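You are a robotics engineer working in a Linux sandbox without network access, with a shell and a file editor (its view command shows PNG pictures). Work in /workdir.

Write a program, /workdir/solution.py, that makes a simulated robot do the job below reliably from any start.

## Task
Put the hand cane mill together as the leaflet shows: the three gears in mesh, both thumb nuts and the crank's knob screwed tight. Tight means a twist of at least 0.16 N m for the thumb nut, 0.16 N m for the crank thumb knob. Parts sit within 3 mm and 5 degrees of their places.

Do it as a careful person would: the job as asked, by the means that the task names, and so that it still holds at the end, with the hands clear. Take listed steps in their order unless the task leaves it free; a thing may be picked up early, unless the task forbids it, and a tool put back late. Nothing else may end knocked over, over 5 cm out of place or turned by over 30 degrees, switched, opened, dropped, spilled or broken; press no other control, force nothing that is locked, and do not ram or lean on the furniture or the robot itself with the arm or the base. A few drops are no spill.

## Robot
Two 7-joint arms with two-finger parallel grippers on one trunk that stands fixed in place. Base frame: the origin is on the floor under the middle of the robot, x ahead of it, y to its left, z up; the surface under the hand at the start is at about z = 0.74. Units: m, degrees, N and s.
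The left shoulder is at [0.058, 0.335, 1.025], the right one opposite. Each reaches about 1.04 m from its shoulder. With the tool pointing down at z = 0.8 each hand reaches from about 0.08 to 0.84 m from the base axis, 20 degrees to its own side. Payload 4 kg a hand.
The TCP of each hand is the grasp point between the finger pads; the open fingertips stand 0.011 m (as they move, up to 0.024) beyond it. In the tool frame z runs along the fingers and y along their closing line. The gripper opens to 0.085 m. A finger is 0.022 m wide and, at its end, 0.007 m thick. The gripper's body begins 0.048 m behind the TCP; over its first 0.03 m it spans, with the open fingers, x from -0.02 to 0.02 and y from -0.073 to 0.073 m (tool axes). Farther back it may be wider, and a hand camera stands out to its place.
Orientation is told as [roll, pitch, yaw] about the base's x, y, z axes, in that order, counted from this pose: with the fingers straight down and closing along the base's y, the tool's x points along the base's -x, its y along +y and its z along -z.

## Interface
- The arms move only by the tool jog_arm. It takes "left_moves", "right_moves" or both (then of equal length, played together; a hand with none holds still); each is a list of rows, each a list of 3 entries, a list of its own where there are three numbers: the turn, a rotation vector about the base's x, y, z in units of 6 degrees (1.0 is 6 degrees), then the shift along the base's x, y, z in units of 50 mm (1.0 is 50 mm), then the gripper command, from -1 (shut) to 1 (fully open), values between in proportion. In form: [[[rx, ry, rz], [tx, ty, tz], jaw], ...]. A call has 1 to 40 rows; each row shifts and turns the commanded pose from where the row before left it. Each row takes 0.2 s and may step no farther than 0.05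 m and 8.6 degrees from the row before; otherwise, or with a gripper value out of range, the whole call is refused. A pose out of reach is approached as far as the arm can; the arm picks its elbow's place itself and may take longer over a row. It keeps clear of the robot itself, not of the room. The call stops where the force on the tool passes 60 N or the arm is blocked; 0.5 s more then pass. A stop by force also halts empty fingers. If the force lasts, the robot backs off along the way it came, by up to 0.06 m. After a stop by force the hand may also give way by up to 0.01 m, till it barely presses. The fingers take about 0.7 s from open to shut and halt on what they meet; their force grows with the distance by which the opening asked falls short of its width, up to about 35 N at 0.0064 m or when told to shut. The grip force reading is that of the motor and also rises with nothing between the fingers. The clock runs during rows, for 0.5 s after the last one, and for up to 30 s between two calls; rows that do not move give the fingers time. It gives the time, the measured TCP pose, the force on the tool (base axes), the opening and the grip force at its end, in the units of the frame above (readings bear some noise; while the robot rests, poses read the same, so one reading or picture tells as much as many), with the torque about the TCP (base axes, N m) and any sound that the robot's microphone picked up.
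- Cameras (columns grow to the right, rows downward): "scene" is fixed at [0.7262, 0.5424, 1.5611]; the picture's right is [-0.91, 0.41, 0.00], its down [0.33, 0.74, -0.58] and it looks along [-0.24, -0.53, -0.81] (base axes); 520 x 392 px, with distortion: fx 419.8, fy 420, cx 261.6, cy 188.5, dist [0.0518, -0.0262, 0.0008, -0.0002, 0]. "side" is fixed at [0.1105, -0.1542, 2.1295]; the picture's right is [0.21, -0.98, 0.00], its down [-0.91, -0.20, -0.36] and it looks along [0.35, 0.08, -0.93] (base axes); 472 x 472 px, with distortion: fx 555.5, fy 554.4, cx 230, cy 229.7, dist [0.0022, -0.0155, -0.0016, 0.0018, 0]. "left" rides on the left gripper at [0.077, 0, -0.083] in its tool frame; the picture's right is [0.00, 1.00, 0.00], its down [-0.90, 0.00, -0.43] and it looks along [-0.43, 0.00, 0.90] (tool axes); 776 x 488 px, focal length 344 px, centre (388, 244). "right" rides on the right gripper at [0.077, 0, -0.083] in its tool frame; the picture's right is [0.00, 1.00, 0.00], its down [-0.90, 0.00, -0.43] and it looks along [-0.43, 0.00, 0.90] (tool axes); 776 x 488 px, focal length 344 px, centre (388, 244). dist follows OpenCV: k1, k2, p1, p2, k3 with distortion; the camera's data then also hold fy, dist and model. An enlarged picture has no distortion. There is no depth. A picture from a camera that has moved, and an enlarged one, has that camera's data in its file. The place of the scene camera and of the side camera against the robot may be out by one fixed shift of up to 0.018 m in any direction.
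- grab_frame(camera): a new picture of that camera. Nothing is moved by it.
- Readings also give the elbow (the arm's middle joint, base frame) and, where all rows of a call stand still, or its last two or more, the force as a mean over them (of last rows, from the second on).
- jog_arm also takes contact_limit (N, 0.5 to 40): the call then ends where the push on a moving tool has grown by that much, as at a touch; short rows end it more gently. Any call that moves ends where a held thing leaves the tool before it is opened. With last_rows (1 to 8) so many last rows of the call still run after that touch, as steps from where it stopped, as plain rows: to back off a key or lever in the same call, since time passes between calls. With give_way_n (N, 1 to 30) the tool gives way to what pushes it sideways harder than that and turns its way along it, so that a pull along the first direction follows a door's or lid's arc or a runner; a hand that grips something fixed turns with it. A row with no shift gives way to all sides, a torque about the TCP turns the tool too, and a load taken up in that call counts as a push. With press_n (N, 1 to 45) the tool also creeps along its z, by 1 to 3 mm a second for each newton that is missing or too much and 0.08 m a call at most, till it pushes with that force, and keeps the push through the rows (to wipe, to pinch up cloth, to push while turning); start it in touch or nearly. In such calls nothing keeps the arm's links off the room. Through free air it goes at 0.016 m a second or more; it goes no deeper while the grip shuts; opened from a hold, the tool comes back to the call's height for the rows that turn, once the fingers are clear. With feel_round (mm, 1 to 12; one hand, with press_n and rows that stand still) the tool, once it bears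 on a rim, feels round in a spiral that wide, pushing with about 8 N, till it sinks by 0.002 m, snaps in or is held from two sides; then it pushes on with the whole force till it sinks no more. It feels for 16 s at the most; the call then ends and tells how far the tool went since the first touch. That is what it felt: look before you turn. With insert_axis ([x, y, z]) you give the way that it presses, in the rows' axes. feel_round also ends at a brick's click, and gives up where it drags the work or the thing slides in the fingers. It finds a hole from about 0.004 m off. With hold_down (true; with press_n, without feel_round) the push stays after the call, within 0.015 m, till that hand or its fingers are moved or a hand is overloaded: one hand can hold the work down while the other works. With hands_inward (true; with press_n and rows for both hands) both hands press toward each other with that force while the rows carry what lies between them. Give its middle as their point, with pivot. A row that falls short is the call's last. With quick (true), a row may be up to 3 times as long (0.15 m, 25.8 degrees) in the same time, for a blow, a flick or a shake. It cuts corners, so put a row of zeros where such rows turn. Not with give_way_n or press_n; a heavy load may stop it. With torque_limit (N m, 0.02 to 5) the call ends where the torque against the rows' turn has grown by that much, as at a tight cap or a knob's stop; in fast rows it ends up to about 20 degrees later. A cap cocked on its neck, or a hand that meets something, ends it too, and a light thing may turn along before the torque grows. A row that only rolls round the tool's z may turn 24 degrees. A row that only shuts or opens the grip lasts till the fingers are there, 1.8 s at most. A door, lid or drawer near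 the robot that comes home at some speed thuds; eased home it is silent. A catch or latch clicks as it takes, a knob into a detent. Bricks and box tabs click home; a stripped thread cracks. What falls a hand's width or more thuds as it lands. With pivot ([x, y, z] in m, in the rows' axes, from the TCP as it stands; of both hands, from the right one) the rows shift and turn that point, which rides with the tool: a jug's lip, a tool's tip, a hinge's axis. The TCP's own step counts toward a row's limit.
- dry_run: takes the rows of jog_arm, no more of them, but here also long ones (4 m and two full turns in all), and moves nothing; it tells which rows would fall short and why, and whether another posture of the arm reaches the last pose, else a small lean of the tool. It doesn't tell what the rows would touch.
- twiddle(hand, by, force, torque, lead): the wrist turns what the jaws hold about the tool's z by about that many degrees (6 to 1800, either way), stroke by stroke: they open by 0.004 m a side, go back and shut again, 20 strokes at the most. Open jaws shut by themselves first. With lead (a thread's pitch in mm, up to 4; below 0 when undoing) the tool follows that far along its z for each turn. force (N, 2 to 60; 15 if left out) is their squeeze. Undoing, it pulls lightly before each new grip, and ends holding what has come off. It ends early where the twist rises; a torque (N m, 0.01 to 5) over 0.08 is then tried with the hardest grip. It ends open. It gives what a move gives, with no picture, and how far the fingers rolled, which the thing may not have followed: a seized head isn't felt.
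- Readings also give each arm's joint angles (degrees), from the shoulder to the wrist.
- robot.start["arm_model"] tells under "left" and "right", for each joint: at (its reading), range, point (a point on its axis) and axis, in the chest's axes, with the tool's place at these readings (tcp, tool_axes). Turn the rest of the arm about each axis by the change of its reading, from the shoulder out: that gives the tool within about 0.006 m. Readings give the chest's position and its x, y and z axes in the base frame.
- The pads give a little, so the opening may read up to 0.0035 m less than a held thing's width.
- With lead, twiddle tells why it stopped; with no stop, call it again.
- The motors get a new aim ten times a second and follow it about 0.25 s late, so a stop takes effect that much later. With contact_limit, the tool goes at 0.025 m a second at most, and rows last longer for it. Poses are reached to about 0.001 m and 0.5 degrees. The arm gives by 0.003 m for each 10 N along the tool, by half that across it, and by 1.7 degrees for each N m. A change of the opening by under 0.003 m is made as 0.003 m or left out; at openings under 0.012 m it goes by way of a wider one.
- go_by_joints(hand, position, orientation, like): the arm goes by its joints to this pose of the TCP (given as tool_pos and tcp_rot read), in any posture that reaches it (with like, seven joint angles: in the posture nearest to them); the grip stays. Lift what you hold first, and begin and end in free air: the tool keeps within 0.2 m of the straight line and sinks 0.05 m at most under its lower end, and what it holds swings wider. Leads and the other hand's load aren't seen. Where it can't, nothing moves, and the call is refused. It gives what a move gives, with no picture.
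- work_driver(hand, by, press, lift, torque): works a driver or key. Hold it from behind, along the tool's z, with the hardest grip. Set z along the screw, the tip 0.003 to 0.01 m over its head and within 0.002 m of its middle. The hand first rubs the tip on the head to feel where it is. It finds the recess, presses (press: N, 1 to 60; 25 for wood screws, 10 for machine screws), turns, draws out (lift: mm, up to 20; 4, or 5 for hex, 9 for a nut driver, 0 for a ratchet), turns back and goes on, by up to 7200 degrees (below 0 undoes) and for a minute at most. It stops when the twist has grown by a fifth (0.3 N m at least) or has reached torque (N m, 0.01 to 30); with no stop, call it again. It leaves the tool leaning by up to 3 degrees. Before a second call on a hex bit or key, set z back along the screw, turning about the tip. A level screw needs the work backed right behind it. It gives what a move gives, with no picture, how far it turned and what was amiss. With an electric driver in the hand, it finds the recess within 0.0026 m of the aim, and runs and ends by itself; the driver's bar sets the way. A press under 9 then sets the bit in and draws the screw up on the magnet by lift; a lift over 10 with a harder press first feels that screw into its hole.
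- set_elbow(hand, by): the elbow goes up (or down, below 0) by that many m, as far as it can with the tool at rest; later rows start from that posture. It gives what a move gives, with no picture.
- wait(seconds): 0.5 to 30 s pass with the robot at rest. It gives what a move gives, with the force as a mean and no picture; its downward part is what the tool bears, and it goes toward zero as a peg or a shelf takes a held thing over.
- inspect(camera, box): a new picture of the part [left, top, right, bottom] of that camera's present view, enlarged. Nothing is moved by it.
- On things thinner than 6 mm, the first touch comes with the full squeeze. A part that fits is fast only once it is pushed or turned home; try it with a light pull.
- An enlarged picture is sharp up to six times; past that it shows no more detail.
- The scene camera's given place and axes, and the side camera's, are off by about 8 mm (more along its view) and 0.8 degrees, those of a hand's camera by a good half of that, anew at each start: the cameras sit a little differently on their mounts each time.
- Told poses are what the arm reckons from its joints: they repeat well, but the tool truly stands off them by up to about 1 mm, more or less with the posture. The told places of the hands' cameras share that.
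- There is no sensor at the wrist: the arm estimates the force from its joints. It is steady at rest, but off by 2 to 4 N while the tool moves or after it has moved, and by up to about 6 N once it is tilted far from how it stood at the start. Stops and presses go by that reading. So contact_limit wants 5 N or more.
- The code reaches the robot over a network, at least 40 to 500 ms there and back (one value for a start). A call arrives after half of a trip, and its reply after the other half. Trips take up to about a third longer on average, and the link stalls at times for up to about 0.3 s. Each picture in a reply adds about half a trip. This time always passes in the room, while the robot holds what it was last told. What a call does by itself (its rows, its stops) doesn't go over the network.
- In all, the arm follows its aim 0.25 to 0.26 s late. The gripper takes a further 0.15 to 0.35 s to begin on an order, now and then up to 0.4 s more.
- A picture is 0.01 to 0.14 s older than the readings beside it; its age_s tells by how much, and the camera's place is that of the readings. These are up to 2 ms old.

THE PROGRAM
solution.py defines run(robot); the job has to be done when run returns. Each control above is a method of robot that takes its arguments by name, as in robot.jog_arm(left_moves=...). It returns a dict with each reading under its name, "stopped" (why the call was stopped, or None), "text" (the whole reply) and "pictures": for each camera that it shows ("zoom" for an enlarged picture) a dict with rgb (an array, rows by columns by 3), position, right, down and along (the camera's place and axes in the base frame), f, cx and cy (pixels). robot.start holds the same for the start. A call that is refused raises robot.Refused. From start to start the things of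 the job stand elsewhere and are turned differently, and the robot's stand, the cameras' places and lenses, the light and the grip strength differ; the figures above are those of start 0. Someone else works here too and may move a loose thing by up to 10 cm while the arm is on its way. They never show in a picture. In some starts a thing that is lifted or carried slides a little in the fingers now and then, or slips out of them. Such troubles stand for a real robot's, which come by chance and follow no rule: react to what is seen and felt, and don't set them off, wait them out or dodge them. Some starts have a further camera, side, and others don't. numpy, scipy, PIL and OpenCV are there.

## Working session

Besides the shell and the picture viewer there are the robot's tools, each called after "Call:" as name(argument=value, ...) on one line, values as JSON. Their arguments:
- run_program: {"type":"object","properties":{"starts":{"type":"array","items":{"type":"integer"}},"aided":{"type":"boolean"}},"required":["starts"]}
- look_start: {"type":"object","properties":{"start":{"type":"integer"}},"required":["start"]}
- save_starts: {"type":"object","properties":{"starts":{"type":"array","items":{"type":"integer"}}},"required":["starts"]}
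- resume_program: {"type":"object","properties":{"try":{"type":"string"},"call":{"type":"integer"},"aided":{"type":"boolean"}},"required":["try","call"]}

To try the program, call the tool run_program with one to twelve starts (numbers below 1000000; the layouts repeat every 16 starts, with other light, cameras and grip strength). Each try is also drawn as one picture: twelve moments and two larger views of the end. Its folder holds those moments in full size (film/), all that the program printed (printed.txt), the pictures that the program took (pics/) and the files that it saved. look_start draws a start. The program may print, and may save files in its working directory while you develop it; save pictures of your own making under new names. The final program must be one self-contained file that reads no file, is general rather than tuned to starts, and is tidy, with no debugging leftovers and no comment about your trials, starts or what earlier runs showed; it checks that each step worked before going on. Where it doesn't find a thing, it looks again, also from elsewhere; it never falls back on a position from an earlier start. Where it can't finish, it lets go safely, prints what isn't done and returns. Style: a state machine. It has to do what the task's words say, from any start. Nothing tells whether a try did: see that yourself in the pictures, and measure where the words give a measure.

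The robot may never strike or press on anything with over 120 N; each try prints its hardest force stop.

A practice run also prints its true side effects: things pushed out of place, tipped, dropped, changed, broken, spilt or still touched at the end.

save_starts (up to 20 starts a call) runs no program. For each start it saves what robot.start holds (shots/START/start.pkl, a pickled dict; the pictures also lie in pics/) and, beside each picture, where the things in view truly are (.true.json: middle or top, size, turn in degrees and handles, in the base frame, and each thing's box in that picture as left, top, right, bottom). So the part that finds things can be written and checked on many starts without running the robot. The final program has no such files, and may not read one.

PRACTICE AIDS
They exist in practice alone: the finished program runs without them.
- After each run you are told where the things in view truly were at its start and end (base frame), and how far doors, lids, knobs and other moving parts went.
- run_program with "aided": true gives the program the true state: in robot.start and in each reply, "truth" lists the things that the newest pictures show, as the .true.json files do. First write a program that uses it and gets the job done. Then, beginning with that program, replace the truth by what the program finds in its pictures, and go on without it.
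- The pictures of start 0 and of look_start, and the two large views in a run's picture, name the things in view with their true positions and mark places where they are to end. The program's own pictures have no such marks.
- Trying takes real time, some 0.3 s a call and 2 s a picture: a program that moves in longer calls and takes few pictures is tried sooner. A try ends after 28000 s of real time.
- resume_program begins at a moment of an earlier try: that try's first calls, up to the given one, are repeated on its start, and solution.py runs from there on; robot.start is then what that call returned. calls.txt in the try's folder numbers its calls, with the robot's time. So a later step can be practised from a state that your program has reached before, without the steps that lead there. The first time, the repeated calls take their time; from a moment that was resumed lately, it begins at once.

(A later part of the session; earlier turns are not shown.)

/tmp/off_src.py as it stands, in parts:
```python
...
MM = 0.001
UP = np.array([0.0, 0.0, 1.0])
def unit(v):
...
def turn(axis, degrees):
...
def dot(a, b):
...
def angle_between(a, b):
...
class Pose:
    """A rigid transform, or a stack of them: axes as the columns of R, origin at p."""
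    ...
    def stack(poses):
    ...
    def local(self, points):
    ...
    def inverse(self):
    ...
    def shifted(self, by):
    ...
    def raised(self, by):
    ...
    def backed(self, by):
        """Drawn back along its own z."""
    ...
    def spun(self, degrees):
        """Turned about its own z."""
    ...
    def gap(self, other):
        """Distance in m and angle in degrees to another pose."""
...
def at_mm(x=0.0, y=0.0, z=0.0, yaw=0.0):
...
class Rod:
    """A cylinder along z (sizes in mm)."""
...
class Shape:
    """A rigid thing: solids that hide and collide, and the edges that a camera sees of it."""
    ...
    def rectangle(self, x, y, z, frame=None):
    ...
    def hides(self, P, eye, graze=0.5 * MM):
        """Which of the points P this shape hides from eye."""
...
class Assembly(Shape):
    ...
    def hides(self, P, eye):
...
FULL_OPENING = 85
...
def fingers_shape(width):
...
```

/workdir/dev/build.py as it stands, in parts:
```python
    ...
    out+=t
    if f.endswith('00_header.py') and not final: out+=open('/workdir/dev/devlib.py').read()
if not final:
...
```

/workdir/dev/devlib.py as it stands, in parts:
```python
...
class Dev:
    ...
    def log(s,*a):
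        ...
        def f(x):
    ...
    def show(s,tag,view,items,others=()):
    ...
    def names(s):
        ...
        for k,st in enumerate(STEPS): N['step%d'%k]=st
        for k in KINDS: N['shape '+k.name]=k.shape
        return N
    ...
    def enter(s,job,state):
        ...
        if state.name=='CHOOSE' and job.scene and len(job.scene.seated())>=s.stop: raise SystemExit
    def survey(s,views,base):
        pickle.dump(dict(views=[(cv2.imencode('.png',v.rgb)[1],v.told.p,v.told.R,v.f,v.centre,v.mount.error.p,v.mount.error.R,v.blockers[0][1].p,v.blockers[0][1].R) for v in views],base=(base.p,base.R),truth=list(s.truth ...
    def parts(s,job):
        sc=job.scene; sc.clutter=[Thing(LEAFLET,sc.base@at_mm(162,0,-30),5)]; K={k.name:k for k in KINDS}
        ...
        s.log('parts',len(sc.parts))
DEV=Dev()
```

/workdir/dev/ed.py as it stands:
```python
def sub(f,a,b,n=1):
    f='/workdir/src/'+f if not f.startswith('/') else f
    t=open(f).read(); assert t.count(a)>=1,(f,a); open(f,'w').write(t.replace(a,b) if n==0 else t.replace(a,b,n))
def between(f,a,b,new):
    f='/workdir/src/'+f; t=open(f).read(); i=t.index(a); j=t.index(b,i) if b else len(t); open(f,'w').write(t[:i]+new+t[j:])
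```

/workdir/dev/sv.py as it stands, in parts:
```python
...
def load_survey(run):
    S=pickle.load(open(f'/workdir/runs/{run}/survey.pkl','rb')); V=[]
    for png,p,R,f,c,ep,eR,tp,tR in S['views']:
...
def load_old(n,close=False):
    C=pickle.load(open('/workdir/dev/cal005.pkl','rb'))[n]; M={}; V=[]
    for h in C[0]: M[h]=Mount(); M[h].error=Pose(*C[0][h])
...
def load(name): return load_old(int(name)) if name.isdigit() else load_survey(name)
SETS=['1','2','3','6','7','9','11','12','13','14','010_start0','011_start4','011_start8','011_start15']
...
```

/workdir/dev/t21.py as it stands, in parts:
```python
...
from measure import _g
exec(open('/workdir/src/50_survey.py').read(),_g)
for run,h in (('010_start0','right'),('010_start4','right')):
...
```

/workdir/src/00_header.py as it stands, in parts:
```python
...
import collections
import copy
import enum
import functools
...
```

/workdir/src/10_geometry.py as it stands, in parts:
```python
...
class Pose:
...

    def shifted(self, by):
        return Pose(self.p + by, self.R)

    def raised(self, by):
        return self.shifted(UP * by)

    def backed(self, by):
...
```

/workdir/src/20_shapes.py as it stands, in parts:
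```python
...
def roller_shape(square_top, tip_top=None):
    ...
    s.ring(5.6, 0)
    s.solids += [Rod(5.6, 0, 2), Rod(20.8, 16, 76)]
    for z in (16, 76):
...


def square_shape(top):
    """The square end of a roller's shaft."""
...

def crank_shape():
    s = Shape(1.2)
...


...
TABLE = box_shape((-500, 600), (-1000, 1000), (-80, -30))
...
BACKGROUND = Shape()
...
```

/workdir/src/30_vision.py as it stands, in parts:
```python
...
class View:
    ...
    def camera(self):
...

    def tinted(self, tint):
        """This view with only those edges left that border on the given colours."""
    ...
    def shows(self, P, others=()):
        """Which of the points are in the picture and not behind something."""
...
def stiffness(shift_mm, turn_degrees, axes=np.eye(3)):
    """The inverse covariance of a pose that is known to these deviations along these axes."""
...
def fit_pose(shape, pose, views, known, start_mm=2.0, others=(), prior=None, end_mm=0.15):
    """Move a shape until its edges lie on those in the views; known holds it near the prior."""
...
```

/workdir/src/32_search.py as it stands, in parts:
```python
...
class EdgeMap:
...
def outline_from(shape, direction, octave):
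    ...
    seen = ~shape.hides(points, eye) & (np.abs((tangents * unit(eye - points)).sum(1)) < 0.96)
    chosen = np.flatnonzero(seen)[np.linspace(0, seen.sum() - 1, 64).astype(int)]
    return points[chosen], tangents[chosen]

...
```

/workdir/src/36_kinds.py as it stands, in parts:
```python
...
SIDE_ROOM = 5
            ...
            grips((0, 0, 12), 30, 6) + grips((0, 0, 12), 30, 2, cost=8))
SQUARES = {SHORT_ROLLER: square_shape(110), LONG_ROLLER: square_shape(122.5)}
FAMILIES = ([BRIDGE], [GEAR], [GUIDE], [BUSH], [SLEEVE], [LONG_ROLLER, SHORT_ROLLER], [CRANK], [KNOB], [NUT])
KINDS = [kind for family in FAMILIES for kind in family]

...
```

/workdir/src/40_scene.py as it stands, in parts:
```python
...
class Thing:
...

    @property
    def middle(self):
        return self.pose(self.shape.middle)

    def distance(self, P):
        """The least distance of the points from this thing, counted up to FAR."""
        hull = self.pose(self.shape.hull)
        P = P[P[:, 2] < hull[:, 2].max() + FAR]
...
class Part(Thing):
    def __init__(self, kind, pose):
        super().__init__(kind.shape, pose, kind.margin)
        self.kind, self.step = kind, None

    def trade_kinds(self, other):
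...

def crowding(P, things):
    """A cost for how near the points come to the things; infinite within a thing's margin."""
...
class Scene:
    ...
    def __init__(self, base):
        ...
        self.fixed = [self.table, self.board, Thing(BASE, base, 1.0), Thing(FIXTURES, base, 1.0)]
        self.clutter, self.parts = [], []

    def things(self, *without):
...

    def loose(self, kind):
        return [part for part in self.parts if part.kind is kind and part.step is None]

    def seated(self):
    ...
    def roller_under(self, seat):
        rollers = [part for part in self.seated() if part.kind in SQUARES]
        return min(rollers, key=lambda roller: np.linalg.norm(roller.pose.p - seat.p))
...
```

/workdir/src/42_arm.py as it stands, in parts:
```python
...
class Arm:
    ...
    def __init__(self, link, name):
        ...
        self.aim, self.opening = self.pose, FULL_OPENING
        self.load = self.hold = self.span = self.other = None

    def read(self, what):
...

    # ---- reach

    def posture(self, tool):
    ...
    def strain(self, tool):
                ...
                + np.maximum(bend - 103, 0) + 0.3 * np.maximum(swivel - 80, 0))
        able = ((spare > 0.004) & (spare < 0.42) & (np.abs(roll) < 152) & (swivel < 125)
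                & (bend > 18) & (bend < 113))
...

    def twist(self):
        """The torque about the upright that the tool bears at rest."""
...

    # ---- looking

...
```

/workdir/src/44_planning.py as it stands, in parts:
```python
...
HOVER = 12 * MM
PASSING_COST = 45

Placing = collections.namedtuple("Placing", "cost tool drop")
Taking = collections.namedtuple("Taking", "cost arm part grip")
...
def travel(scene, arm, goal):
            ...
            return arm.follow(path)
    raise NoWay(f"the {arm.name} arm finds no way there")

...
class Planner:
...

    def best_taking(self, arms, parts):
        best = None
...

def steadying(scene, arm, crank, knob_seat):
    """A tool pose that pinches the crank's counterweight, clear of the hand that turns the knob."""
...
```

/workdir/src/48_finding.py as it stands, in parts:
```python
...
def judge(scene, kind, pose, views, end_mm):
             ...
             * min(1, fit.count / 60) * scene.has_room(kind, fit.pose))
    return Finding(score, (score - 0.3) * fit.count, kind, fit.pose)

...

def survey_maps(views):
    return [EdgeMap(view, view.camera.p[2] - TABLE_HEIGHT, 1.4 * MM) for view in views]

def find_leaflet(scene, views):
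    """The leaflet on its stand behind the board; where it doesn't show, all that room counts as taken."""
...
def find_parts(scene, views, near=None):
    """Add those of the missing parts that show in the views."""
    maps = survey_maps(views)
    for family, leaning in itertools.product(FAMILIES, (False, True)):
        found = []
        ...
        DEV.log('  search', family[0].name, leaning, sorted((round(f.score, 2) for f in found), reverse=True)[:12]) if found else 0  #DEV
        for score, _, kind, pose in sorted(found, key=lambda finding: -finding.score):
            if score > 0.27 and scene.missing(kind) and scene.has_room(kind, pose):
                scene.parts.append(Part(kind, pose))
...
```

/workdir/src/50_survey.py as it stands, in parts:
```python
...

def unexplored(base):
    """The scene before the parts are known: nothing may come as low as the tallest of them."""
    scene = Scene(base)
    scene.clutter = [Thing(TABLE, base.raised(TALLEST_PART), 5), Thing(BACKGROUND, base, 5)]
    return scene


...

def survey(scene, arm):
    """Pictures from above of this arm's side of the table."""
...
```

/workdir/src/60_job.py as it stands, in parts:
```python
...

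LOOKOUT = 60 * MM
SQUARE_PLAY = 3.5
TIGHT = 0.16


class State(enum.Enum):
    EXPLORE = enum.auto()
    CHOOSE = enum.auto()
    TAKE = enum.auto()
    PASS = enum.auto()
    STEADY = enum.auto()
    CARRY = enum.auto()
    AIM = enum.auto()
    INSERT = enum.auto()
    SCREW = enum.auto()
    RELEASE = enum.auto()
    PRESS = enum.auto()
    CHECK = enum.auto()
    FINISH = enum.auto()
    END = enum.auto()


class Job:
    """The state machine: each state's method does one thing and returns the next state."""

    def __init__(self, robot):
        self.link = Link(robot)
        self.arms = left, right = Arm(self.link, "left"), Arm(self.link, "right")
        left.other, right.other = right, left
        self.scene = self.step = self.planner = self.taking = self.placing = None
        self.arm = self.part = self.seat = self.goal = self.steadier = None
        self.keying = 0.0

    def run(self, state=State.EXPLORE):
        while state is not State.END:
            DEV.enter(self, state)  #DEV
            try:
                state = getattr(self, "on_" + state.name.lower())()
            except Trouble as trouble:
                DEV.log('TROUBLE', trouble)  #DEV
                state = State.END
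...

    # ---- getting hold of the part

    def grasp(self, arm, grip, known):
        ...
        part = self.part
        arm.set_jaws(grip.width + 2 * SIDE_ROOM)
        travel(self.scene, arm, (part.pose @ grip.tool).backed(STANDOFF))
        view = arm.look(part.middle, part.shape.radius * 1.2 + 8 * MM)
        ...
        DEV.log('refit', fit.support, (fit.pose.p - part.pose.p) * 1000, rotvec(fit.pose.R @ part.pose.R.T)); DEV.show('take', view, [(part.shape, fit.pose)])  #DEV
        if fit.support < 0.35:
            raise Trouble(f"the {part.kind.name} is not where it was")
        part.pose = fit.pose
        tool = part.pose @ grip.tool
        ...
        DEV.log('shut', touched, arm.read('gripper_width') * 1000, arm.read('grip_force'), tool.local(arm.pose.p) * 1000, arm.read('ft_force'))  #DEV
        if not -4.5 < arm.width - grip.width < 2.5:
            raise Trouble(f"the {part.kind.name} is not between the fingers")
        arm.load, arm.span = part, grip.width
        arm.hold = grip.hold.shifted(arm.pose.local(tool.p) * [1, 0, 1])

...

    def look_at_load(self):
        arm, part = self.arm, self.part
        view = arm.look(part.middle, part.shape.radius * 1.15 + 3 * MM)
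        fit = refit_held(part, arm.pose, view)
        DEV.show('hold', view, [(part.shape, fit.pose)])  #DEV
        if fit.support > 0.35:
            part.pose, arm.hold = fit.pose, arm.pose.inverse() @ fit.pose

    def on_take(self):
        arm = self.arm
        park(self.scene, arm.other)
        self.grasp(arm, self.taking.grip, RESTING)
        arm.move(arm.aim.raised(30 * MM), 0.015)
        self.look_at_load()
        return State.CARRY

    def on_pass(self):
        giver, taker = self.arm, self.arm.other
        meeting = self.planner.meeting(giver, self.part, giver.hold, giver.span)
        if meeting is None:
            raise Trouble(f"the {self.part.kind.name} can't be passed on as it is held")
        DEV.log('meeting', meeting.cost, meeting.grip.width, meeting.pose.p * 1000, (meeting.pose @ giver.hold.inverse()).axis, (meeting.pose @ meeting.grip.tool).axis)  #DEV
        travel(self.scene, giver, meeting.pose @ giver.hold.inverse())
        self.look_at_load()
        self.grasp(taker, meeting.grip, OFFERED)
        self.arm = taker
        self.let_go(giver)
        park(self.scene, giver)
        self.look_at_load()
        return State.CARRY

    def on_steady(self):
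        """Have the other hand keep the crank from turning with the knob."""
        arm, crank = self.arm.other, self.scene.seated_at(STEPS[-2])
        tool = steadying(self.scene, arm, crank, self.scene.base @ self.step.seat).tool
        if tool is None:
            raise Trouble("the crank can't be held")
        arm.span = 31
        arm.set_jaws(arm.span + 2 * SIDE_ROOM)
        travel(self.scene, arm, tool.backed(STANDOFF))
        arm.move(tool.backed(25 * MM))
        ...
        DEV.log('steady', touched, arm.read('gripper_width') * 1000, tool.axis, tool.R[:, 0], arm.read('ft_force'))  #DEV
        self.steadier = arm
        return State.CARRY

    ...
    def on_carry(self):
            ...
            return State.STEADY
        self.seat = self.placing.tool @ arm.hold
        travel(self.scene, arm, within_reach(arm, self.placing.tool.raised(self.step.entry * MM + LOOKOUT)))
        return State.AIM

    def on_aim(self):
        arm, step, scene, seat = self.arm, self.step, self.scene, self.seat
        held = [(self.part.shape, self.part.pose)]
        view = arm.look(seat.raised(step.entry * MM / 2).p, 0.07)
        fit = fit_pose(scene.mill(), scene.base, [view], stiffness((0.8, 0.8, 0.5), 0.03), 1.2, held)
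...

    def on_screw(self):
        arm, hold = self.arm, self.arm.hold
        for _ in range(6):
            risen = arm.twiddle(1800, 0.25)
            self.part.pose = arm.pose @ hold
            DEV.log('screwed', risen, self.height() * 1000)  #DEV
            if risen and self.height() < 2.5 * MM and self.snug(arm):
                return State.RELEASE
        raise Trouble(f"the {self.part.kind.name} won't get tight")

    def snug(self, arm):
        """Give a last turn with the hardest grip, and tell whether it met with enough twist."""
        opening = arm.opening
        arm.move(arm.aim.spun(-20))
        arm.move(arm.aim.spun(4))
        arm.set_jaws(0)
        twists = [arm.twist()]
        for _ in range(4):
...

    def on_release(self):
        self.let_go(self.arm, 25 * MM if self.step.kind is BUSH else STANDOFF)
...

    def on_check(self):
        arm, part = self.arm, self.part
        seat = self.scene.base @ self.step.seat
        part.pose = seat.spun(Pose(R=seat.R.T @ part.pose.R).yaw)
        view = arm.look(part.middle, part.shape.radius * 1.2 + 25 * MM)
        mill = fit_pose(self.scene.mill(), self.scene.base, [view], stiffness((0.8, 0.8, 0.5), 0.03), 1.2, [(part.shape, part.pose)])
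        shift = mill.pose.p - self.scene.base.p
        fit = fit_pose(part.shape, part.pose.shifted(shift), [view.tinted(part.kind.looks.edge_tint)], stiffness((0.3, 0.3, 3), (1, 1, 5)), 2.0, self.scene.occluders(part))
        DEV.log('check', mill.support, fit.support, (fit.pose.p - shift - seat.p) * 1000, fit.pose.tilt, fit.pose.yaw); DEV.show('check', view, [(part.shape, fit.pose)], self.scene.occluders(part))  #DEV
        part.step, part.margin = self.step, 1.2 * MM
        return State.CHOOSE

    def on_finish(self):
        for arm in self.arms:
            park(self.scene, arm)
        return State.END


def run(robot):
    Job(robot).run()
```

```bash
cd /workdir/dev; python3 - <<'E'
from ed import *
sub('32_search.py','''    chosen = np.flatnonzero(seen)[np.linspace(0, seen.sum() - 1, 64).astype(int)]
''','''    seen = np.flatnonzero(seen) if seen.any() else np.arange(len(points))
    chosen = seen[np.linspace(0, len(seen) - 1, 64).astype(int)]
''')
sub('20_shapes.py','s.solids += [Rod(5.6, 0, 2), Rod(20.8, 16, 76)]','s.solids += [Rod(5.6, 0, 2), Rod(20.8, 16, 76), Rod(22, 18.9, 19.1), Rod(22, 72.9, 73.1)]')
sub('20_shapes.py','''def crank_shape():''','''def gear_bore_shape():
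    s = Shape(0.6)
    s.solids.append(Rod(11, 0, 22))
    for z in (0, 22):
        s.rectangle((-5.3, 5.3), (-5.3, 5.3), z)
    return s


def crank_shape():''')
sub('36_kinds.py','''SQUARES = {SHORT_ROLLER: square_shape(110), LONG_ROLLER: square_shape(122.5)}
FAMILIES = ([BRIDGE], [GEAR], [GUIDE], [BUSH], [SLEEVE], [LONG_ROLLER, SHORT_ROLLER], [CRANK], [KNOB], [NUT])
KINDS = [kind for family in FAMILIES for kind in family]''','''
ROLLERS = [LONG_ROLLER, SHORT_ROLLER]
FAMILIES = ([BRIDGE], [GEAR], [GUIDE], [BUSH], [SLEEVE], ROLLERS, [CRANK], [KNOB], [NUT])
KINDS = [kind for family in FAMILIES for kind in family]
SQUARES = {SHORT_ROLLER: square_shape(110), LONG_ROLLER: square_shape(122.5), GEAR: gear_bore_shape()}''')
sub('40_scene.py','if part.kind in SQUARES]','if part.kind in ROLLERS]')
sub('40_scene.py','''        self.clutter, self.parts = [], []
''','''        self.clutter, self.parts, self.vacated = [], [], []
''')
sub('40_scene.py','''    def loose(self, kind):
        return [part for part in self.parts if part.kind is kind and part.step is None]
''','''    def loose(self, *kinds):
        return [part for part in self.parts if part.kind in kinds and part.step is None]

    def forget(self, part):
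        """Note that the part is not where it was thought to be."""
        self.parts.remove(part)
        self.vacated.append(part)
''')
# arm: shunned poses, grip check
sub('42_arm.py','''        self.load = self.hold = self.span = self.other = None
''','''        self.load = self.hold = self.other = None
        self.span, self.shunned = 0, []
''')
sub('42_arm.py','''        able = ((spare''','''        for pose in self.shunned:
            alike = (np.linalg.norm(tool.p - pose.p, axis=-1) < 0.1) & ((tool.R * pose.R).sum((-1, -2)) > 2.96)
            cost = cost + 40 * alike
        able = ((spare''')
sub('42_arm.py','''    # ---- reach
''','''    @property
    def pinching(self):
        """Whether the jaws are shut on something as wide as expected."""
        return self.opening == 0 and -4.5 < self.width - self.span < 2.5

    # ---- reach
''')
between('42_arm.py','    def twist(self):','    # ---- looking','')
sub('44_planning.py','''    raise NoWay(f"the {arm.name} arm finds no way there")''','''    arm.shunned.append(goal)
    raise NoWay(f"the {arm.name} arm finds no way there")''')
between('44_planning.py','    def best_taking','def steadying','''    def anyhow(self, arm, part, limit):
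        """The best grip with which this arm takes the part to set it down in a better place."""
        taking = self.taking_bounds(arm, part) + REGRIPPING_COST
        return cheapest(taking, lambda k: Taking(taking[k] + self.taking_room(part, k), arm, part, self.kind.grips[k]),
                        limit)

    def best_taking(self, arms, parts):
        best = None
        for plan, part, arm in itertools.product((self.direct, self.relayed, self.anyhow), parts, arms):
            best = plan(arm, part, best.cost if best else 3 * REGRIPPING_COST) or best
        return best


def setting_down(scene, arm):
    """A tool pose that rests the arm's load on a free place, upright if that can be."""
    part, kind = arm.load, arm.load.kind
    x, y = np.meshgrid(np.arange(-270, -90, 30), np.arange(-300, 360, 30))
    spots = np.column_stack([x.ravel(), y.ravel(), np.where(x.ravel() > BOARD_TOP.x[0], BOARD_TOP.z, TABLE_TOP.z)])
    spots = scene.base(spots[np.abs(spots[:, 0] - BOARD_TOP.x[0]) > kind.shape.radius / MM + 5] * MM)
    upper = [thing for thing in scene.things(part) if thing not in (scene.table, scene.board)]
    room = -scene.depth(spots + UP * 10 * MM, upper) - kind.shape.radius
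    spots, room = spots[room > 15 * MM], room[room > 15 * MM]
    rests = [at_mm(yaw=a) @ attitudes(kind, tilt)[0].spun(b) for tilt in kind.looks.rests
             for a in range(0, 360, 30) for b in (range(0, 360, 30) if tilt % 180 and kind.period != 180 else (0,))]
    tools = Pose.stack(rests) @ arm.hold.inverse()
    tools = Pose(tools.p + spots[:, None], np.broadcast_to(tools.R, (len(spots), *tools.R.shape)))
    costs = (lean_cost(tools) + np.maximum(arm.strain(tools), arm.strain(tools.backed(STANDOFF)))
             + [40 * (rest.tilt > 1) for rest in rests] + 600 * np.maximum(0.08 - room, 0)[:, None]
             + 60 * np.abs(spots[:, 1:2] - scene.base.p[1]))

    def evaluate(k):
        tool = tools[np.unravel_index(k, costs.shape)]
        P = swept(arm.span + 2 * LETTING_GO, [tool.backed(d * STANDOFF) for d in (0, 0.5, 1)])
        return Placing(costs.flat[k] + crowding(P, scene.things(part)), tool, 0)

    return cheapest(costs.ravel(), evaluate) or NOWHERE


''')
sub('44_planning.py','PASSING_COST = 45\n','PASSING_COST = 45\nREGRIPPING_COST = 300\n')
sub('48_finding.py','''        for score, _, kind, pose in sorted(found, key=lambda finding: -finding.score):
            if score > 0.27 and''','''        for score, _, kind, pose in sorted(map(scene_doubt, found), key=lambda finding: -finding.score):
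            if score > 0.27 and''')
sub('48_finding.py','''    maps = survey_maps(views)
''','''    def scene_doubt(finding):
        middle = finding.pose(finding.kind.shape.middle)
        refuted = sum(np.linalg.norm(part.middle - middle) < 8 * MM for part in scene.vacated)
        return finding._replace(score=finding.score * 0.75 ** refuted)

    maps = [EdgeMap(view, view.camera.p[2] - TABLE_HEIGHT, 1.4 * MM) for view in views]
''')
between('48_finding.py','def survey_maps','def find_leaflet','')
sub('48_finding.py','scene_doubt','doubted',0)
open('/workdir/src/48_finding.py','a').write('''

def forget_absent(scene, views):
    """Forget the loose parts that the views should show but don't, and tell whether there were any."""
    absent = []
    for part in scene.loose(*KINDS):
        others = scene.occluders(part)
        clear = [view for view in views if view.shows(part.pose(part.shape.flesh), others).mean() > 0.8
                 and np.linalg.norm(view.camera.p - part.middle) < 0.45]
        if len(clear) > 1:
            edges = [view.tinted(part.kind.looks.edge_tint) for view in clear]
            fit = fit_pose(part.shape, part.pose, edges, stiffness(1.5, 2), 1.5, others, end_mm=0.5)
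            if fit.support < 0.2 or colour_share(part.kind, fit.pose, clear, others) < 0.2:
                absent.append(part)
                DEV.log('absent', part.kind.name, part.middle * 1000, fit.support, colour_share(part.kind, fit.pose, clear, others))  #DEV
    for part in absent:
        scene.forget(part)
    return bool(absent)


def with_square(kind, pose, views, others):
    """The pose turned about its axis to where the part's square shows."""
    known = stiffness(0.3, (0.1, 0.1, 0.3 if kind is GEAR else 8), pose.R)
    fits = [fit_pose(SQUARES[kind], pose.spun(spin), views, known, 0.8, others)
            for spin in range(0, 90, 30 if kind is GEAR else 10)]
    best = max(fits, key=lambda fit: fit.support).pose
    DEV.log('   squares', np.array([f.support for f in fits]))  #DEV
    return pose.spun(Pose(R=pose.R.T @ best.R).yaw)


def identify(scene, part, views):
    """What lies where the part is thought to be, and exactly how, by close views of that place."""
    scene = scene.without(part)
    maps = [EdgeMap(view, np.linalg.norm(view.camera.p - part.middle), 0.8 * MM) for view in views]
    near, found = (part.middle, (18 if part.kind in ROLLERS else 9) * MM), []
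    for kind in ROLLERS if part.kind in ROLLERS else [part.kind]:
        for tilts in kind.looks.rests, kind.looks.leans:
            found += findings(scene, kind, maps, tilts, 1.8 * MM, 4, near, 0.2)
        found.append(judge(scene, kind, part.pose, views, 0.2))
    best = max(found, key=lambda finding: finding.score)
    best = max((finding for finding in found if finding.score >= 0.9 * best.score), key=lambda finding: finding.evidence)
    DEV.log('   identify', ' | '.join('%s %.2f %.0f t%.0f' % (f.kind.name[0], f.score, f.evidence, f.pose.tilt) for f in sorted(found, key=lambda f: -f.score)[:7]))  #DEV
    if best.kind in SQUARES:
        best = best._replace(pose=with_square(best.kind, best.pose, views, scene.occluders()))
    if best.kind is SLEEVE and dot(best.pose.axis, UP - 0.5 * unit(best.pose.p * [1, 1, 0])) < 0:
        best = best._replace(pose=best.pose @ Pose(2 * SLEEVE.shape.middle, turn((1, 0, 0), 180)))
    return best
''')
sub('48_finding.py','''    return Finding(score, (score - 0.3) * fit.count, kind, fit.pose)''','''    return Finding(score, (score - 0.2) * fit.count, kind, fit.pose)''')
sub('50_survey.py','''def unexplored(base):
    """The scene before the parts are known: nothing may come as low as the tallest of them."""
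    scene = Scene(base)
    scene.clutter = [Thing(TABLE, base.raised(TALLEST_PART), 5), Thing(BACKGROUND, base, 5)]
    return scene
''','''def look_around(scene, arm, target, distances, leans, count, ignoring=None):
    """Come to one viewpoint after another, well apart and with the target in plain sight."""
    tools = viewpoints(arm, target, distances, leans)
    eyes = (tools @ arm.eye).p
    costs = 100 * np.linalg.norm(eyes - target, axis=1)
    for shape, pose in scene.occluders(ignoring):
        for offset in 12 * MM * np.array([(1, 0, 1), (-1, 0, 1), (0, 1, 1), (0, -1, 1)]):
            costs = costs + 15 * shape.hides(pose.local(eyes), pose.local(target + offset))
    for _ in range(count):
        go_to_best(scene, arm, tools, costs)
        yield
        costs = costs + 2 * np.maximum(40 - angle_between(eyes - target, arm.pose(arm.eye.p) - target), 0)


def wary(scene):
    """The scene while parts are unaccounted for: nothing may come as low as the tallest of them."""
    scene = copy.copy(scene)
    scene.clutter = scene.clutter + [Thing(TABLE, scene.base.raised(TALLEST_PART), 5)]
    return scene


def unexplored(base):
    scene = Scene(base)
    scene.clutter = [Thing(BACKGROUND, base, 5)]
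    return wary(scene)
''')
between('50_survey.py','def survey(',None,'''def survey(scene, arm, offset=0.0):
    """Pictures from above of this arm's side of the table."""
    views = []
    for k, y in enumerate((0, -0.22, -0.44) if arm.side < 0 else (0.22, 0.44)):
        for x in (-0.24, -0.04, 0.16)[::1 if k % 2 else -1]:
            views.append(look_down(scene, arm, scene.base((x - offset, y + offset, -BASE_HEIGHT))))
    return views
''')
E
python3 - <<'E'
import sys; sys.path.insert(0,'/workdir/dev')
from ed import *
between('60_job.py','LOOKOUT = ','    # ---- getting hold of the part','''LOOKOUT = 60 * MM
SQUARE_PLAY = 3.5
MOST_TROUBLES = 9


class State(enum.Enum):
    EXPLORE = enum.auto()
    SEEK = enum.auto()
    CHOOSE = enum.auto()
    EXAMINE = enum.auto()
    TAKE = enum.auto()
    PASS = enum.auto()
    SET_DOWN = enum.auto()
    STEADY = enum.auto()
    CARRY = enum.auto()
    AIM = enum.auto()
    INSERT = enum.auto()
    SCREW = enum.auto()
    RELEASE = enum.auto()
    PRESS = enum.auto()
    CHECK = enum.auto()
    RECOVER = enum.auto()
    FINISH = enum.auto()
    END = enum.auto()


class Job:
    """The state machine: each state's method does one thing and returns the next state."""

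    def __init__(self, robot):
        self.link = Link(robot)
        self.arms = left, right = Arm(self.link, "left"), Arm(self.link, "right")
        left.other, right.other = right, left
        self.scene = self.step = self.planner = self.taking = self.placing = None
        self.arm = self.part = self.seat = self.steadier = None
        self.keying = 0.0
        self.troubles = self.troubles_in_hand = self.searches = self.sought = 0

    def run(self, state=State.EXPLORE):
        while state is not State.END:
            DEV.enter(self, state)  #DEV
            try:
                state = getattr(self, "on_" + state.name.lower())()
            except (Trouble, np.linalg.LinAlgError) as trouble:
                DEV.log('TROUBLE', trouble)  #DEV
                print(f"{state.name.lower()}: {trouble}")
                self.troubles += 1
                state = State.RECOVER if self.troubles <= MOST_TROUBLES else State.FINISH

    def open_steps(self):
        return [step for step in STEPS if not (self.scene and self.scene.seated_at(step))]

    # ---- finding the parts

    def on_explore(self):
        base, views = find_base(self.arms), []
        for arm in self.arms[::-1]:
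            park(unexplored(base), arm.other)
            seen = calibrate(unexplored(base), arm)
            base = seen if arm.side < 0 else base
            arm.bias = seen.p - base.p
            views += [view.shifted(-arm.bias) for view in survey(unexplored(base), arm)]
        DEV.survey(views, base)  #DEV
        scene = Scene(base)
        scene.clutter = [find_leaflet(scene, views), *find_cloths(scene, views)]
        find_parts(scene, views)
        self.scene = scene
        return State.SEEK if any(map(scene.missing, KINDS)) else State.CHOOSE

    def on_seek(self):
        """Look for the missing parts: round the places where they were, else all over the table."""
        scene = self.scene
        self.part = None
        for arm in self.arms:
            if arm.pose.p[2] < TABLE_HEIGHT + TALLEST_PART + 50 * MM:
                arm.move(within_reach(arm, arm.aim.raised(TABLE_HEIGHT + TALLEST_PART + 60 * MM - arm.aim.p[2])))
            arm.set_jaws(FULL_OPENING)
        while self.sought < len(scene.vacated):
            part, self.sought = scene.vacated[self.sought], self.sought + 1
            if scene.missing(part.kind):
                spot = np.append(part.middle[:2], TABLE_HEIGHT + 20 * MM)
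                arm = min(self.arms, key=lambda arm: np.linalg.norm(arm.shoulder - spot))
                park(wary(scene), arm.other)
                views = [arm.look().shifted(-arm.bias) for _ in look_around(wary(scene), arm, spot, (0.33, 0.38), (0, 20, 30), 3)]
                DEV.survey(views, scene.base)  #DEV
                forget_absent(scene, views)
                find_parts(scene, views, (spot, 0.2))
        if any(map(scene.missing, KINDS)):
            self.searches, views = self.searches + 1, []
            for arm in self.arms:
                park(wary(scene), arm.other)
                views += [view.shifted(-arm.bias) for view in survey(wary(scene), arm, 0.08 * (self.searches % 3 - 0.5))]
            DEV.survey(views, scene.base)  #DEV
            forget_absent(scene, views)
            find_parts(scene, views)
            self.sought = len(scene.vacated)
        return State.CHOOSE

    def plan(self, parts):
        self.planner = Planner(self.scene, self.step, self.scene.base @ self.step.seat)
        self.taking = self.planner.best_taking(self.arms, parts)
        if self.taking is None:
            raise Trouble(f"no grip is found for the {self.step.kind.name}")
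        self.arm, self.part = self.taking.arm, self.taking.part
        DEV.log('plan', self.step.kind.name, self.arm.name, 'cost', self.taking.cost, 'width', self.taking.grip.width, 'lean', angle_between((self.part.pose @ self.taking.grip.tool).axis, -UP), 'at', self.part.middle * 1000, 'tilt', self.part.pose.tilt)  #DEV

    def on_choose(self):
        self.part = None
        if not self.open_steps():
            return State.FINISH
        self.step = self.open_steps()[0]
        parts = self.scene.loose(self.step.kind)
        if not parts:
            return State.SEEK if self.searches < 3 else State.FINISH
        seat = self.scene.base @ self.step.seat
        self.plan([part for part in parts if over_seat(part, seat)] or parts)
        return State.EXAMINE

    def on_examine(self):
        """See from two sides exactly how the chosen part lies, and whether its neighbours are still there."""
        scene, arm, part, close, wide = self.scene, self.arm, self.part, [], []
        park(scene, arm.other)
        arm.set_jaws(FULL_OPENING)
        for _ in look_around(scene, arm, part.middle, (0.23, 0.29), (0, 20, 35), 2, part):
            close.append(arm.look(part.middle, 1.1 * part.shape.radius + 14 * MM))
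            wide.append(arm.look())
        found = identify(scene, part, close)
        DEV.log('examined', found.kind.name, found.score, (found.pose(found.kind.shape.middle) - part.middle) * 1000, 'tilt', found.pose.tilt); [DEV.show('exam%d' % k, v, [(found.kind.shape, found.pose)], scene.occluders(part)) for k, v in enumerate(close)]; DEV.survey(close, scene.base, 'exam')  #DEV
        if found.score < 0.3:
            scene.forget(part)
            raise Trouble(f"the {part.kind.name} is not where it was")
        part.pose = found.pose
        if found.kind is not part.kind and scene.loose(found.kind):
            part.trade_kinds(scene.loose(found.kind)[0])
            raise Trouble(f"the {found.kind.name} was taken for another roller")
        if forget_absent(scene, wide):
            raise Trouble("a part has been moved")
        self.plan([part])
        return State.TAKE

''')
sub('60_job.py','''        if fit.support < 0.35:
            raise Trouble(f"the {part.kind.name} is not where it was")
''','''        if fit.support < 0.3:
            raise Trouble(f"the {part.kind.name} doesn't show where it was")
''')
sub('60_job.py','''        arm.set_jaws(grip.width + 2 * SIDE_ROOM)
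        travel(self.scene, arm, (part.pose''','''        arm.span = grip.width
        arm.set_jaws(grip.width + 2 * SIDE_ROOM)
        travel(self.scene, arm, (part.pose''')
sub('60_job.py','''        if not -4.5 < arm.width - grip.width < 2.5:
            raise Trouble(f"the {part.kind.name} is not between the fingers")
        arm.load, arm.span = part, grip.width
''','''        if not arm.pinching:
            arm.shunned.append(tool)
            raise Trouble(f"the {part.kind.name} is not between the fingers")
        arm.load, self.troubles_in_hand = part, 0
''')
between('60_job.py','    def look_at_load','    def on_steady','''    def look_at_load(self):
        """See how the part sits in the fingers, and tell whether that has changed much."""
        arm, part, before = self.arm, self.part, self.arm.hold
        if not arm.pinching:
            raise Trouble(f"the {part.kind.name} has slipped")
        view = arm.look(part.middle, part.shape.radius * 1.15 + 3 * MM)
        fit = refit_held(part, arm.pose, view)
        DEV.show('hold', view, [(part.shape, fit.pose)])  #DEV
        if fit.support > 0.3:
            part.pose, arm.hold = fit.pose, arm.pose.inverse() @ fit.pose
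        return (before.gap(arm.hold) > (3 * MM, 4)).any()

    def on_take(self):
        arm = self.arm
        park(self.scene, arm.other)
        self.grasp(arm, self.taking.grip, RESTING)
        on_mill = over_seat(self.part, self.scene.base @ self.step.seat)
        arm.move(arm.aim.raised(self.step.entry * MM + HOVER if on_mill else 30 * MM), 0.015)
        self.look_at_load()
        return State.CARRY

    def on_pass(self):
        """Hand the part over to the other arm."""
        giver, taker = self.arm, self.arm.other
        meeting = self.planner.meeting(giver, self.part, giver.hold, giver.span)
        if meeting is None:
            return State.SET_DOWN
        DEV.log('meeting', meeting.cost, meeting.grip.width, meeting.pose.p * 1000, (meeting.pose @ giver.hold.inverse()).axis, (meeting.pose @ meeting.grip.tool).axis)  #DEV
        park(self.scene, taker)
        travel(self.scene, giver, meeting.pose @ giver.hold.inverse())
        if self.look_at_load():
            return State.CARRY
        self.grasp(taker, meeting.grip, OFFERED)
        self.arm = taker
        self.let_go(giver)
        park(self.scene, giver)
        self.look_at_load()
        return State.CARRY

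    def on_set_down(self):
        """Rest the part on a free place, to take it anew."""
        arm = self.arm
        park(self.scene, arm.other)
        tool = setting_down(self.scene, arm).tool
        if tool is None:
            raise Trouble(f"there is no place for the {self.part.kind.name}")
        travel(self.scene, arm, tool.raised(30 * MM))
        arm.feel(tool.raised(-8 * MM), 6)
        self.let_go(arm)
        self.troubles += 1
        return State.CHOOSE if self.troubles <= MOST_TROUBLES else State.FINISH

''')
sub('60_job.py','''        arm.span = 31
''','''        arm.span, self.steadier = 31, None
''')
sub('60_job.py','''        self.steadier = arm
''','''        if not arm.pinching:
            arm.shunned.append(tool)
            raise Trouble("the crank's counterweight is not between the fingers")
        self.steadier = arm
''')
sub('60_job.py','''        self.seat = self.placing.tool @ arm.hold
        travel(self.scene, arm, within_reach(arm, self.placing.tool.raised(self.step.entry * MM + LOOKOUT)))
        return State.AIM
''','''        self.seat = self.placing.tool @ arm.hold
        if not self.steadier:
            park(self.scene, arm.other)
        travel(self.scene, arm, within_reach(arm, self.placing.tool.raised(self.step.entry * MM + LOOKOUT)))
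        if self.look_at_load():
            raise Trouble(f"the {self.part.kind.name} has shifted in the fingers")
        return State.AIM
''')
sub('60_job.py','''        self.look_at_load()
        return State.INSERT
''','''        if self.look_at_load():
            raise Trouble(f"the {self.part.kind.name} has shifted in the fingers")
        return State.INSERT
''')
between('60_job.py','    def on_screw','    def on_release','''    def on_screw(self):
        """Run the nut down until it resists, give it a firm last turn, and feel whether it holds."""
        arm = self.arm
        for torque in (0.25,) * 4 + (0.19,) * 2:
            if arm.twiddle(1800, torque):
                opening = arm.opening
                arm.move(arm.aim.spun(-20))
                arm.move(arm.aim.spun(4))
                arm.set_jaws(0)
                arm.play([arm.aim.spun(3 * k) for k in (1, 2, 3, 4, 5, 6, 6, 6)])
                arm.set_jaws(opening)
                if arm.twiddle(90, torque):
                    self.part.tight = True
                    return State.RELEASE
        raise Trouble(f"the {self.part.kind.name} won't get tight")

''')
between('60_job.py','    def on_check','def run(robot)','''    def on_check(self):
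        """See whether the part sits in its place; where in doubt, look from two more sides."""
        scene, arm, part, step = self.scene, self.arm, self.part, self.step
        seat = scene.base @ step.seat
        seat = seat.spun(Pose(R=seat.R.T @ part.pose.R).yaw)
        middle, radius = seat(part.shape.middle), part.shape.radius * 1.2 + 25 * MM
        fit = sitting(scene, part, seat, step.entry, [arm.look(middle, radius)])
        if fit.support < 0.3 or fit.pose.p[2] - seat.p[2] > 2.5 * MM:
            part.pose = seat.raised(step.entry * MM / 2)
            arm.set_jaws(FULL_OPENING)
            views = [arm.look(middle, radius) for _ in look_around(scene, arm, middle, (0.25, 0.3), (35, 50), 2, part)]
            fit = sitting(scene, part, seat, step.entry, views)
        part.pose = fit.pose
        if fit.support < 0.25:
            scene.forget(part)
            raise Trouble(f"the {part.kind.name} is not in its place")
        if fit.pose.p[2] - seat.p[2] > 2.8 * MM or (step.kind in (NUT, KNOB) and not part.tight):
            self.part = None
            raise Trouble(f"the {part.kind.name} is not home")
        part.pose, part.step, part.margin = seat.spun(Pose(R=seat.R.T @ fit.pose.R).yaw), step, 1.2 * MM
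        self.troubles = self.searches = 0
        for arm in self.arms:
            arm.shunned = []
        return State.CHOOSE

    # ---- when something went wrong, and at the end

    def withdraw(self, arm):
        """Open an empty hand and draw it back, if it is close to anything."""
        P = arm.pose(fingers_shape(arm.width).skin)
        if any(thing.distance(P) < 20 * MM for thing in self.scene.things() + [arm.other.body]):
            arm.set_jaws(max(arm.opening, arm.span + 2 * SIDE_ROOM, arm.width + 4))
            arm.move(within_reach(arm, arm.aim.backed(STANDOFF)), 0.02)

    def on_recover(self):
        """Get the hands clear, and go on from where the part now is."""
        scene, part = self.scene, self.part
        if scene is None:
            return State.EXPLORE
        self.steadier, dropped = None, False
        for arm in sorted(self.arms, key=lambda arm: arm.load is not None):
            arm.play([arm.aim] * 3)
            if arm.load and not (arm.opening == 0 and arm.width > max(arm.span / 3, 2)):
                arm.load, dropped = None, True
            if arm.load:
                self.arm, arm.span = arm, arm.span if arm.pinching else arm.width
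            else:
                self.withdraw(arm)
        seat = self.step and scene.base @ self.step.seat
        if self.arm and self.arm.load:
            clear = seat.p[2] + self.step.entry * MM + 2 * HOVER if over_seat(part, seat) else part.pose.p[2] + HOVER
            self.arm.move(within_reach(self.arm, self.arm.aim.raised(max(clear - part.pose.p[2], 0))), 0.015)
            self.troubles_in_hand += 1
            return State.CARRY if self.troubles_in_hand % 4 else State.SET_DOWN
        if part in scene.parts and over_seat(part, seat):
            return State.CHECK
        if dropped and part in scene.parts:
            scene.forget(part)
        return State.SEEK if self.sought < len(scene.vacated) else State.CHOOSE

    def on_finish(self):
        """Leave nothing in the hands, take them clear of the work, and tell what isn't done."""
        for arm in self.arms if self.scene else ():
            with contextlib.suppress(Trouble):
                if arm.load:
                    self.arm, self.part = arm, arm.load
                    self.on_set_down()
                self.withdraw(arm)
                park(self.scene, arm)
        for step in self.open_steps():
            print(f"not done: the {step.kind.name} is not fitted")
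        return State.END


''')
sub('00_header.py','import copy\n','import contextlib\nimport copy\n')
sub('40_scene.py','self.kind, self.step = kind, None\n','self.kind, self.step, self.tight = kind, None, False\n')
sub('40_scene.py','def crowding(','''def over_seat(part, seat):
    return np.hypot(*(part.pose.p - seat.p)[:2]) < 8 * MM and part.pose.tilt < 25


def crowding(''')
sub('42_arm.py','self.span, self.shunned = 0, []','self.span, self.shunned, self.bias = 0, [], np.zeros(3)')
sub('30_vision.py','''    def tinted(self''','''    def shifted(self, by):
        view = copy.copy(self)
        view.told, view.blockers = self.told.shifted(by), [(shape, pose.shifted(by)) for shape, pose in self.blockers]
        return view

    def tinted(self''')
open('/workdir/src/46_looking.py','a').write('''

def sitting(scene, part, seat, entry, views):
    """How the part sits on the mill: in its seat, unless the views clearly show it higher."""
    mill, others, aligned = scene.mill(), scene.occluders(part), []
    for view in views:
        fit = fit_pose(mill, scene.base, [view], stiffness((0.8, 0.8, 0.5), 0.03), 1.2, [(part.shape, seat)])
        aligned.append(view.shifted(scene.base.p - fit.pose.p).tinted(part.kind.looks.edge_tint))
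    known = stiffness((0.4, 0.4, 0.8), (0.7, 0.7, 5))
    home, *higher = [fit_pose(part.shape, seat.raised(height * MM), aligned, known, 1.0, others)
                     for height in np.arange(0, min(entry, 24) + 3, 3)]
    best = max(higher, key=lambda fit: fit.support)
    DEV.log('sitting', home.support, home.count, (home.pose.p - seat.p) * 1000, 'yaw', home.pose.yaw, 'higher', best.support, (best.pose.p - seat.p) * 1000); [DEV.show('check', v, [(part.shape, home.pose)], others) for v in aligned]  #DEV
    return best if best.support > 1.12 * home.support + 0.02 else home

''')
t=open('/workdir/dev/devlib.py').read()
t=t.replace("def survey(s,views,base):","def survey(s,views,base,tag='survey'):").replace("open('survey.pkl','wb')","open('%s%04d.pkl'%(tag,s.calls),'wb')")
t=t.replace("cv2.imencode('.png',v.rgb)[1]","cv2.imencode('.png',v.rgb)[1]")
t=t[:t.index("    def parts(s,job):")]+"DEV=Dev()\n\n\n"
t=t.replace("for k in KINDS: N['shape '+k.name]=k.shape","for k in KINDS: N['shape '+k.name]=k.shape; N['looks '+k.name]=k.looks")
open('/workdir/dev/devlib.py','w').write(t)
sub('/workdir/dev/sv.py',"S=pickle.load(open(f'/workdir/runs/{run}/survey.pkl','rb'))","S=pickle.load(open(f'/workdir/runs/{run}' if run.endswith('.pkl') else sorted(glob.glob(f'/workdir/runs/{run}/survey*.pkl'))[0],'rb'))")
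E
cd /workdir; python3 dev/build.py; cd dev; export OMP_NUM_THREADS=1 OPENBLAS_NUM_THREADS=1; (python3 t32.py 3 6 010_start0 011_start4 > /tmp/o1 2>&1 &  python3 t32.py 7 14 011_start8 011_start15 > /tmp/o2 2>&1; wait); cat /tmp/o1 /tmp/o2 | sed 's/; cloth.*//'
```

```text
2637 lines 120807 bytes
3 119s gear/0 t0 d3 s0.32 | roller/90 t90 d2 s0.42 | gear/0 t0 d3 s0.31 | nut/0 t8 d3 s0.62 | nut/13 t11 d2 s0.55 | knob [ 605. -527.  756.] t0 s0.55 
     leaflet 0.79 [161.67 0.40 -30.68] 0.47 
6 120s gear/15 t15 d2 s0.39 | gear/0 t0 d3 s0.32 | gear/0 t0 d3 s0.30 | knob [ 616. -529.  755.] t0 s0.62 
     leaflet 0.72 [163.11 -1.79 -32.70] -0.32 
010_start0 100s knob [ 684. -522.  757.] t0 s0.73 
     leaflet 0.83 [161.24 -0.16 -29.49] 0.23 
011_start4 87s bush/0 t7 d2 s0.49 | knob [ 654. -498.  757.] t0 s0.71 
     leaflet 0.77 [159.90 -1.10 -28.89] 0.22 
7 149s gear/11 t11 d2 s0.38 | roller/90 t90 d1 s0.41 | gear/0 t0 d2 s0.31 | knob [ 651. -624.  756.] t0 s0.67 
     leaflet 0.63 [158.05 4.75 -30.30] -1.10 
14 104s bush/180 t180 d1 s0.64 | roller/90 t90 d1 s0.53 | gear/15 t10 d2 s0.40 | sleeve/90 t90 d2 s0.64 | knob [ 609. -568.  756.] t0 s0.74 
     leaflet 0.68 [161.72 0.38 -30.69] -0.08 
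011_start8 93s knob [ 658. -553.  756.] t0 s0.70 
     leaflet 0.87 [161.21 -0.19 -28.88] -0.04 
011_start15 94s knob [ 646. -410.  756.] t0 s0.70 
     leaflet 0.83 [168.14 -19.95 -30.36] 0.24 
```

```bash
cd /workdir
cp -r src bak/src_b; python3 dev/build.py
```

```text
2637 lines 120807 bytes
```

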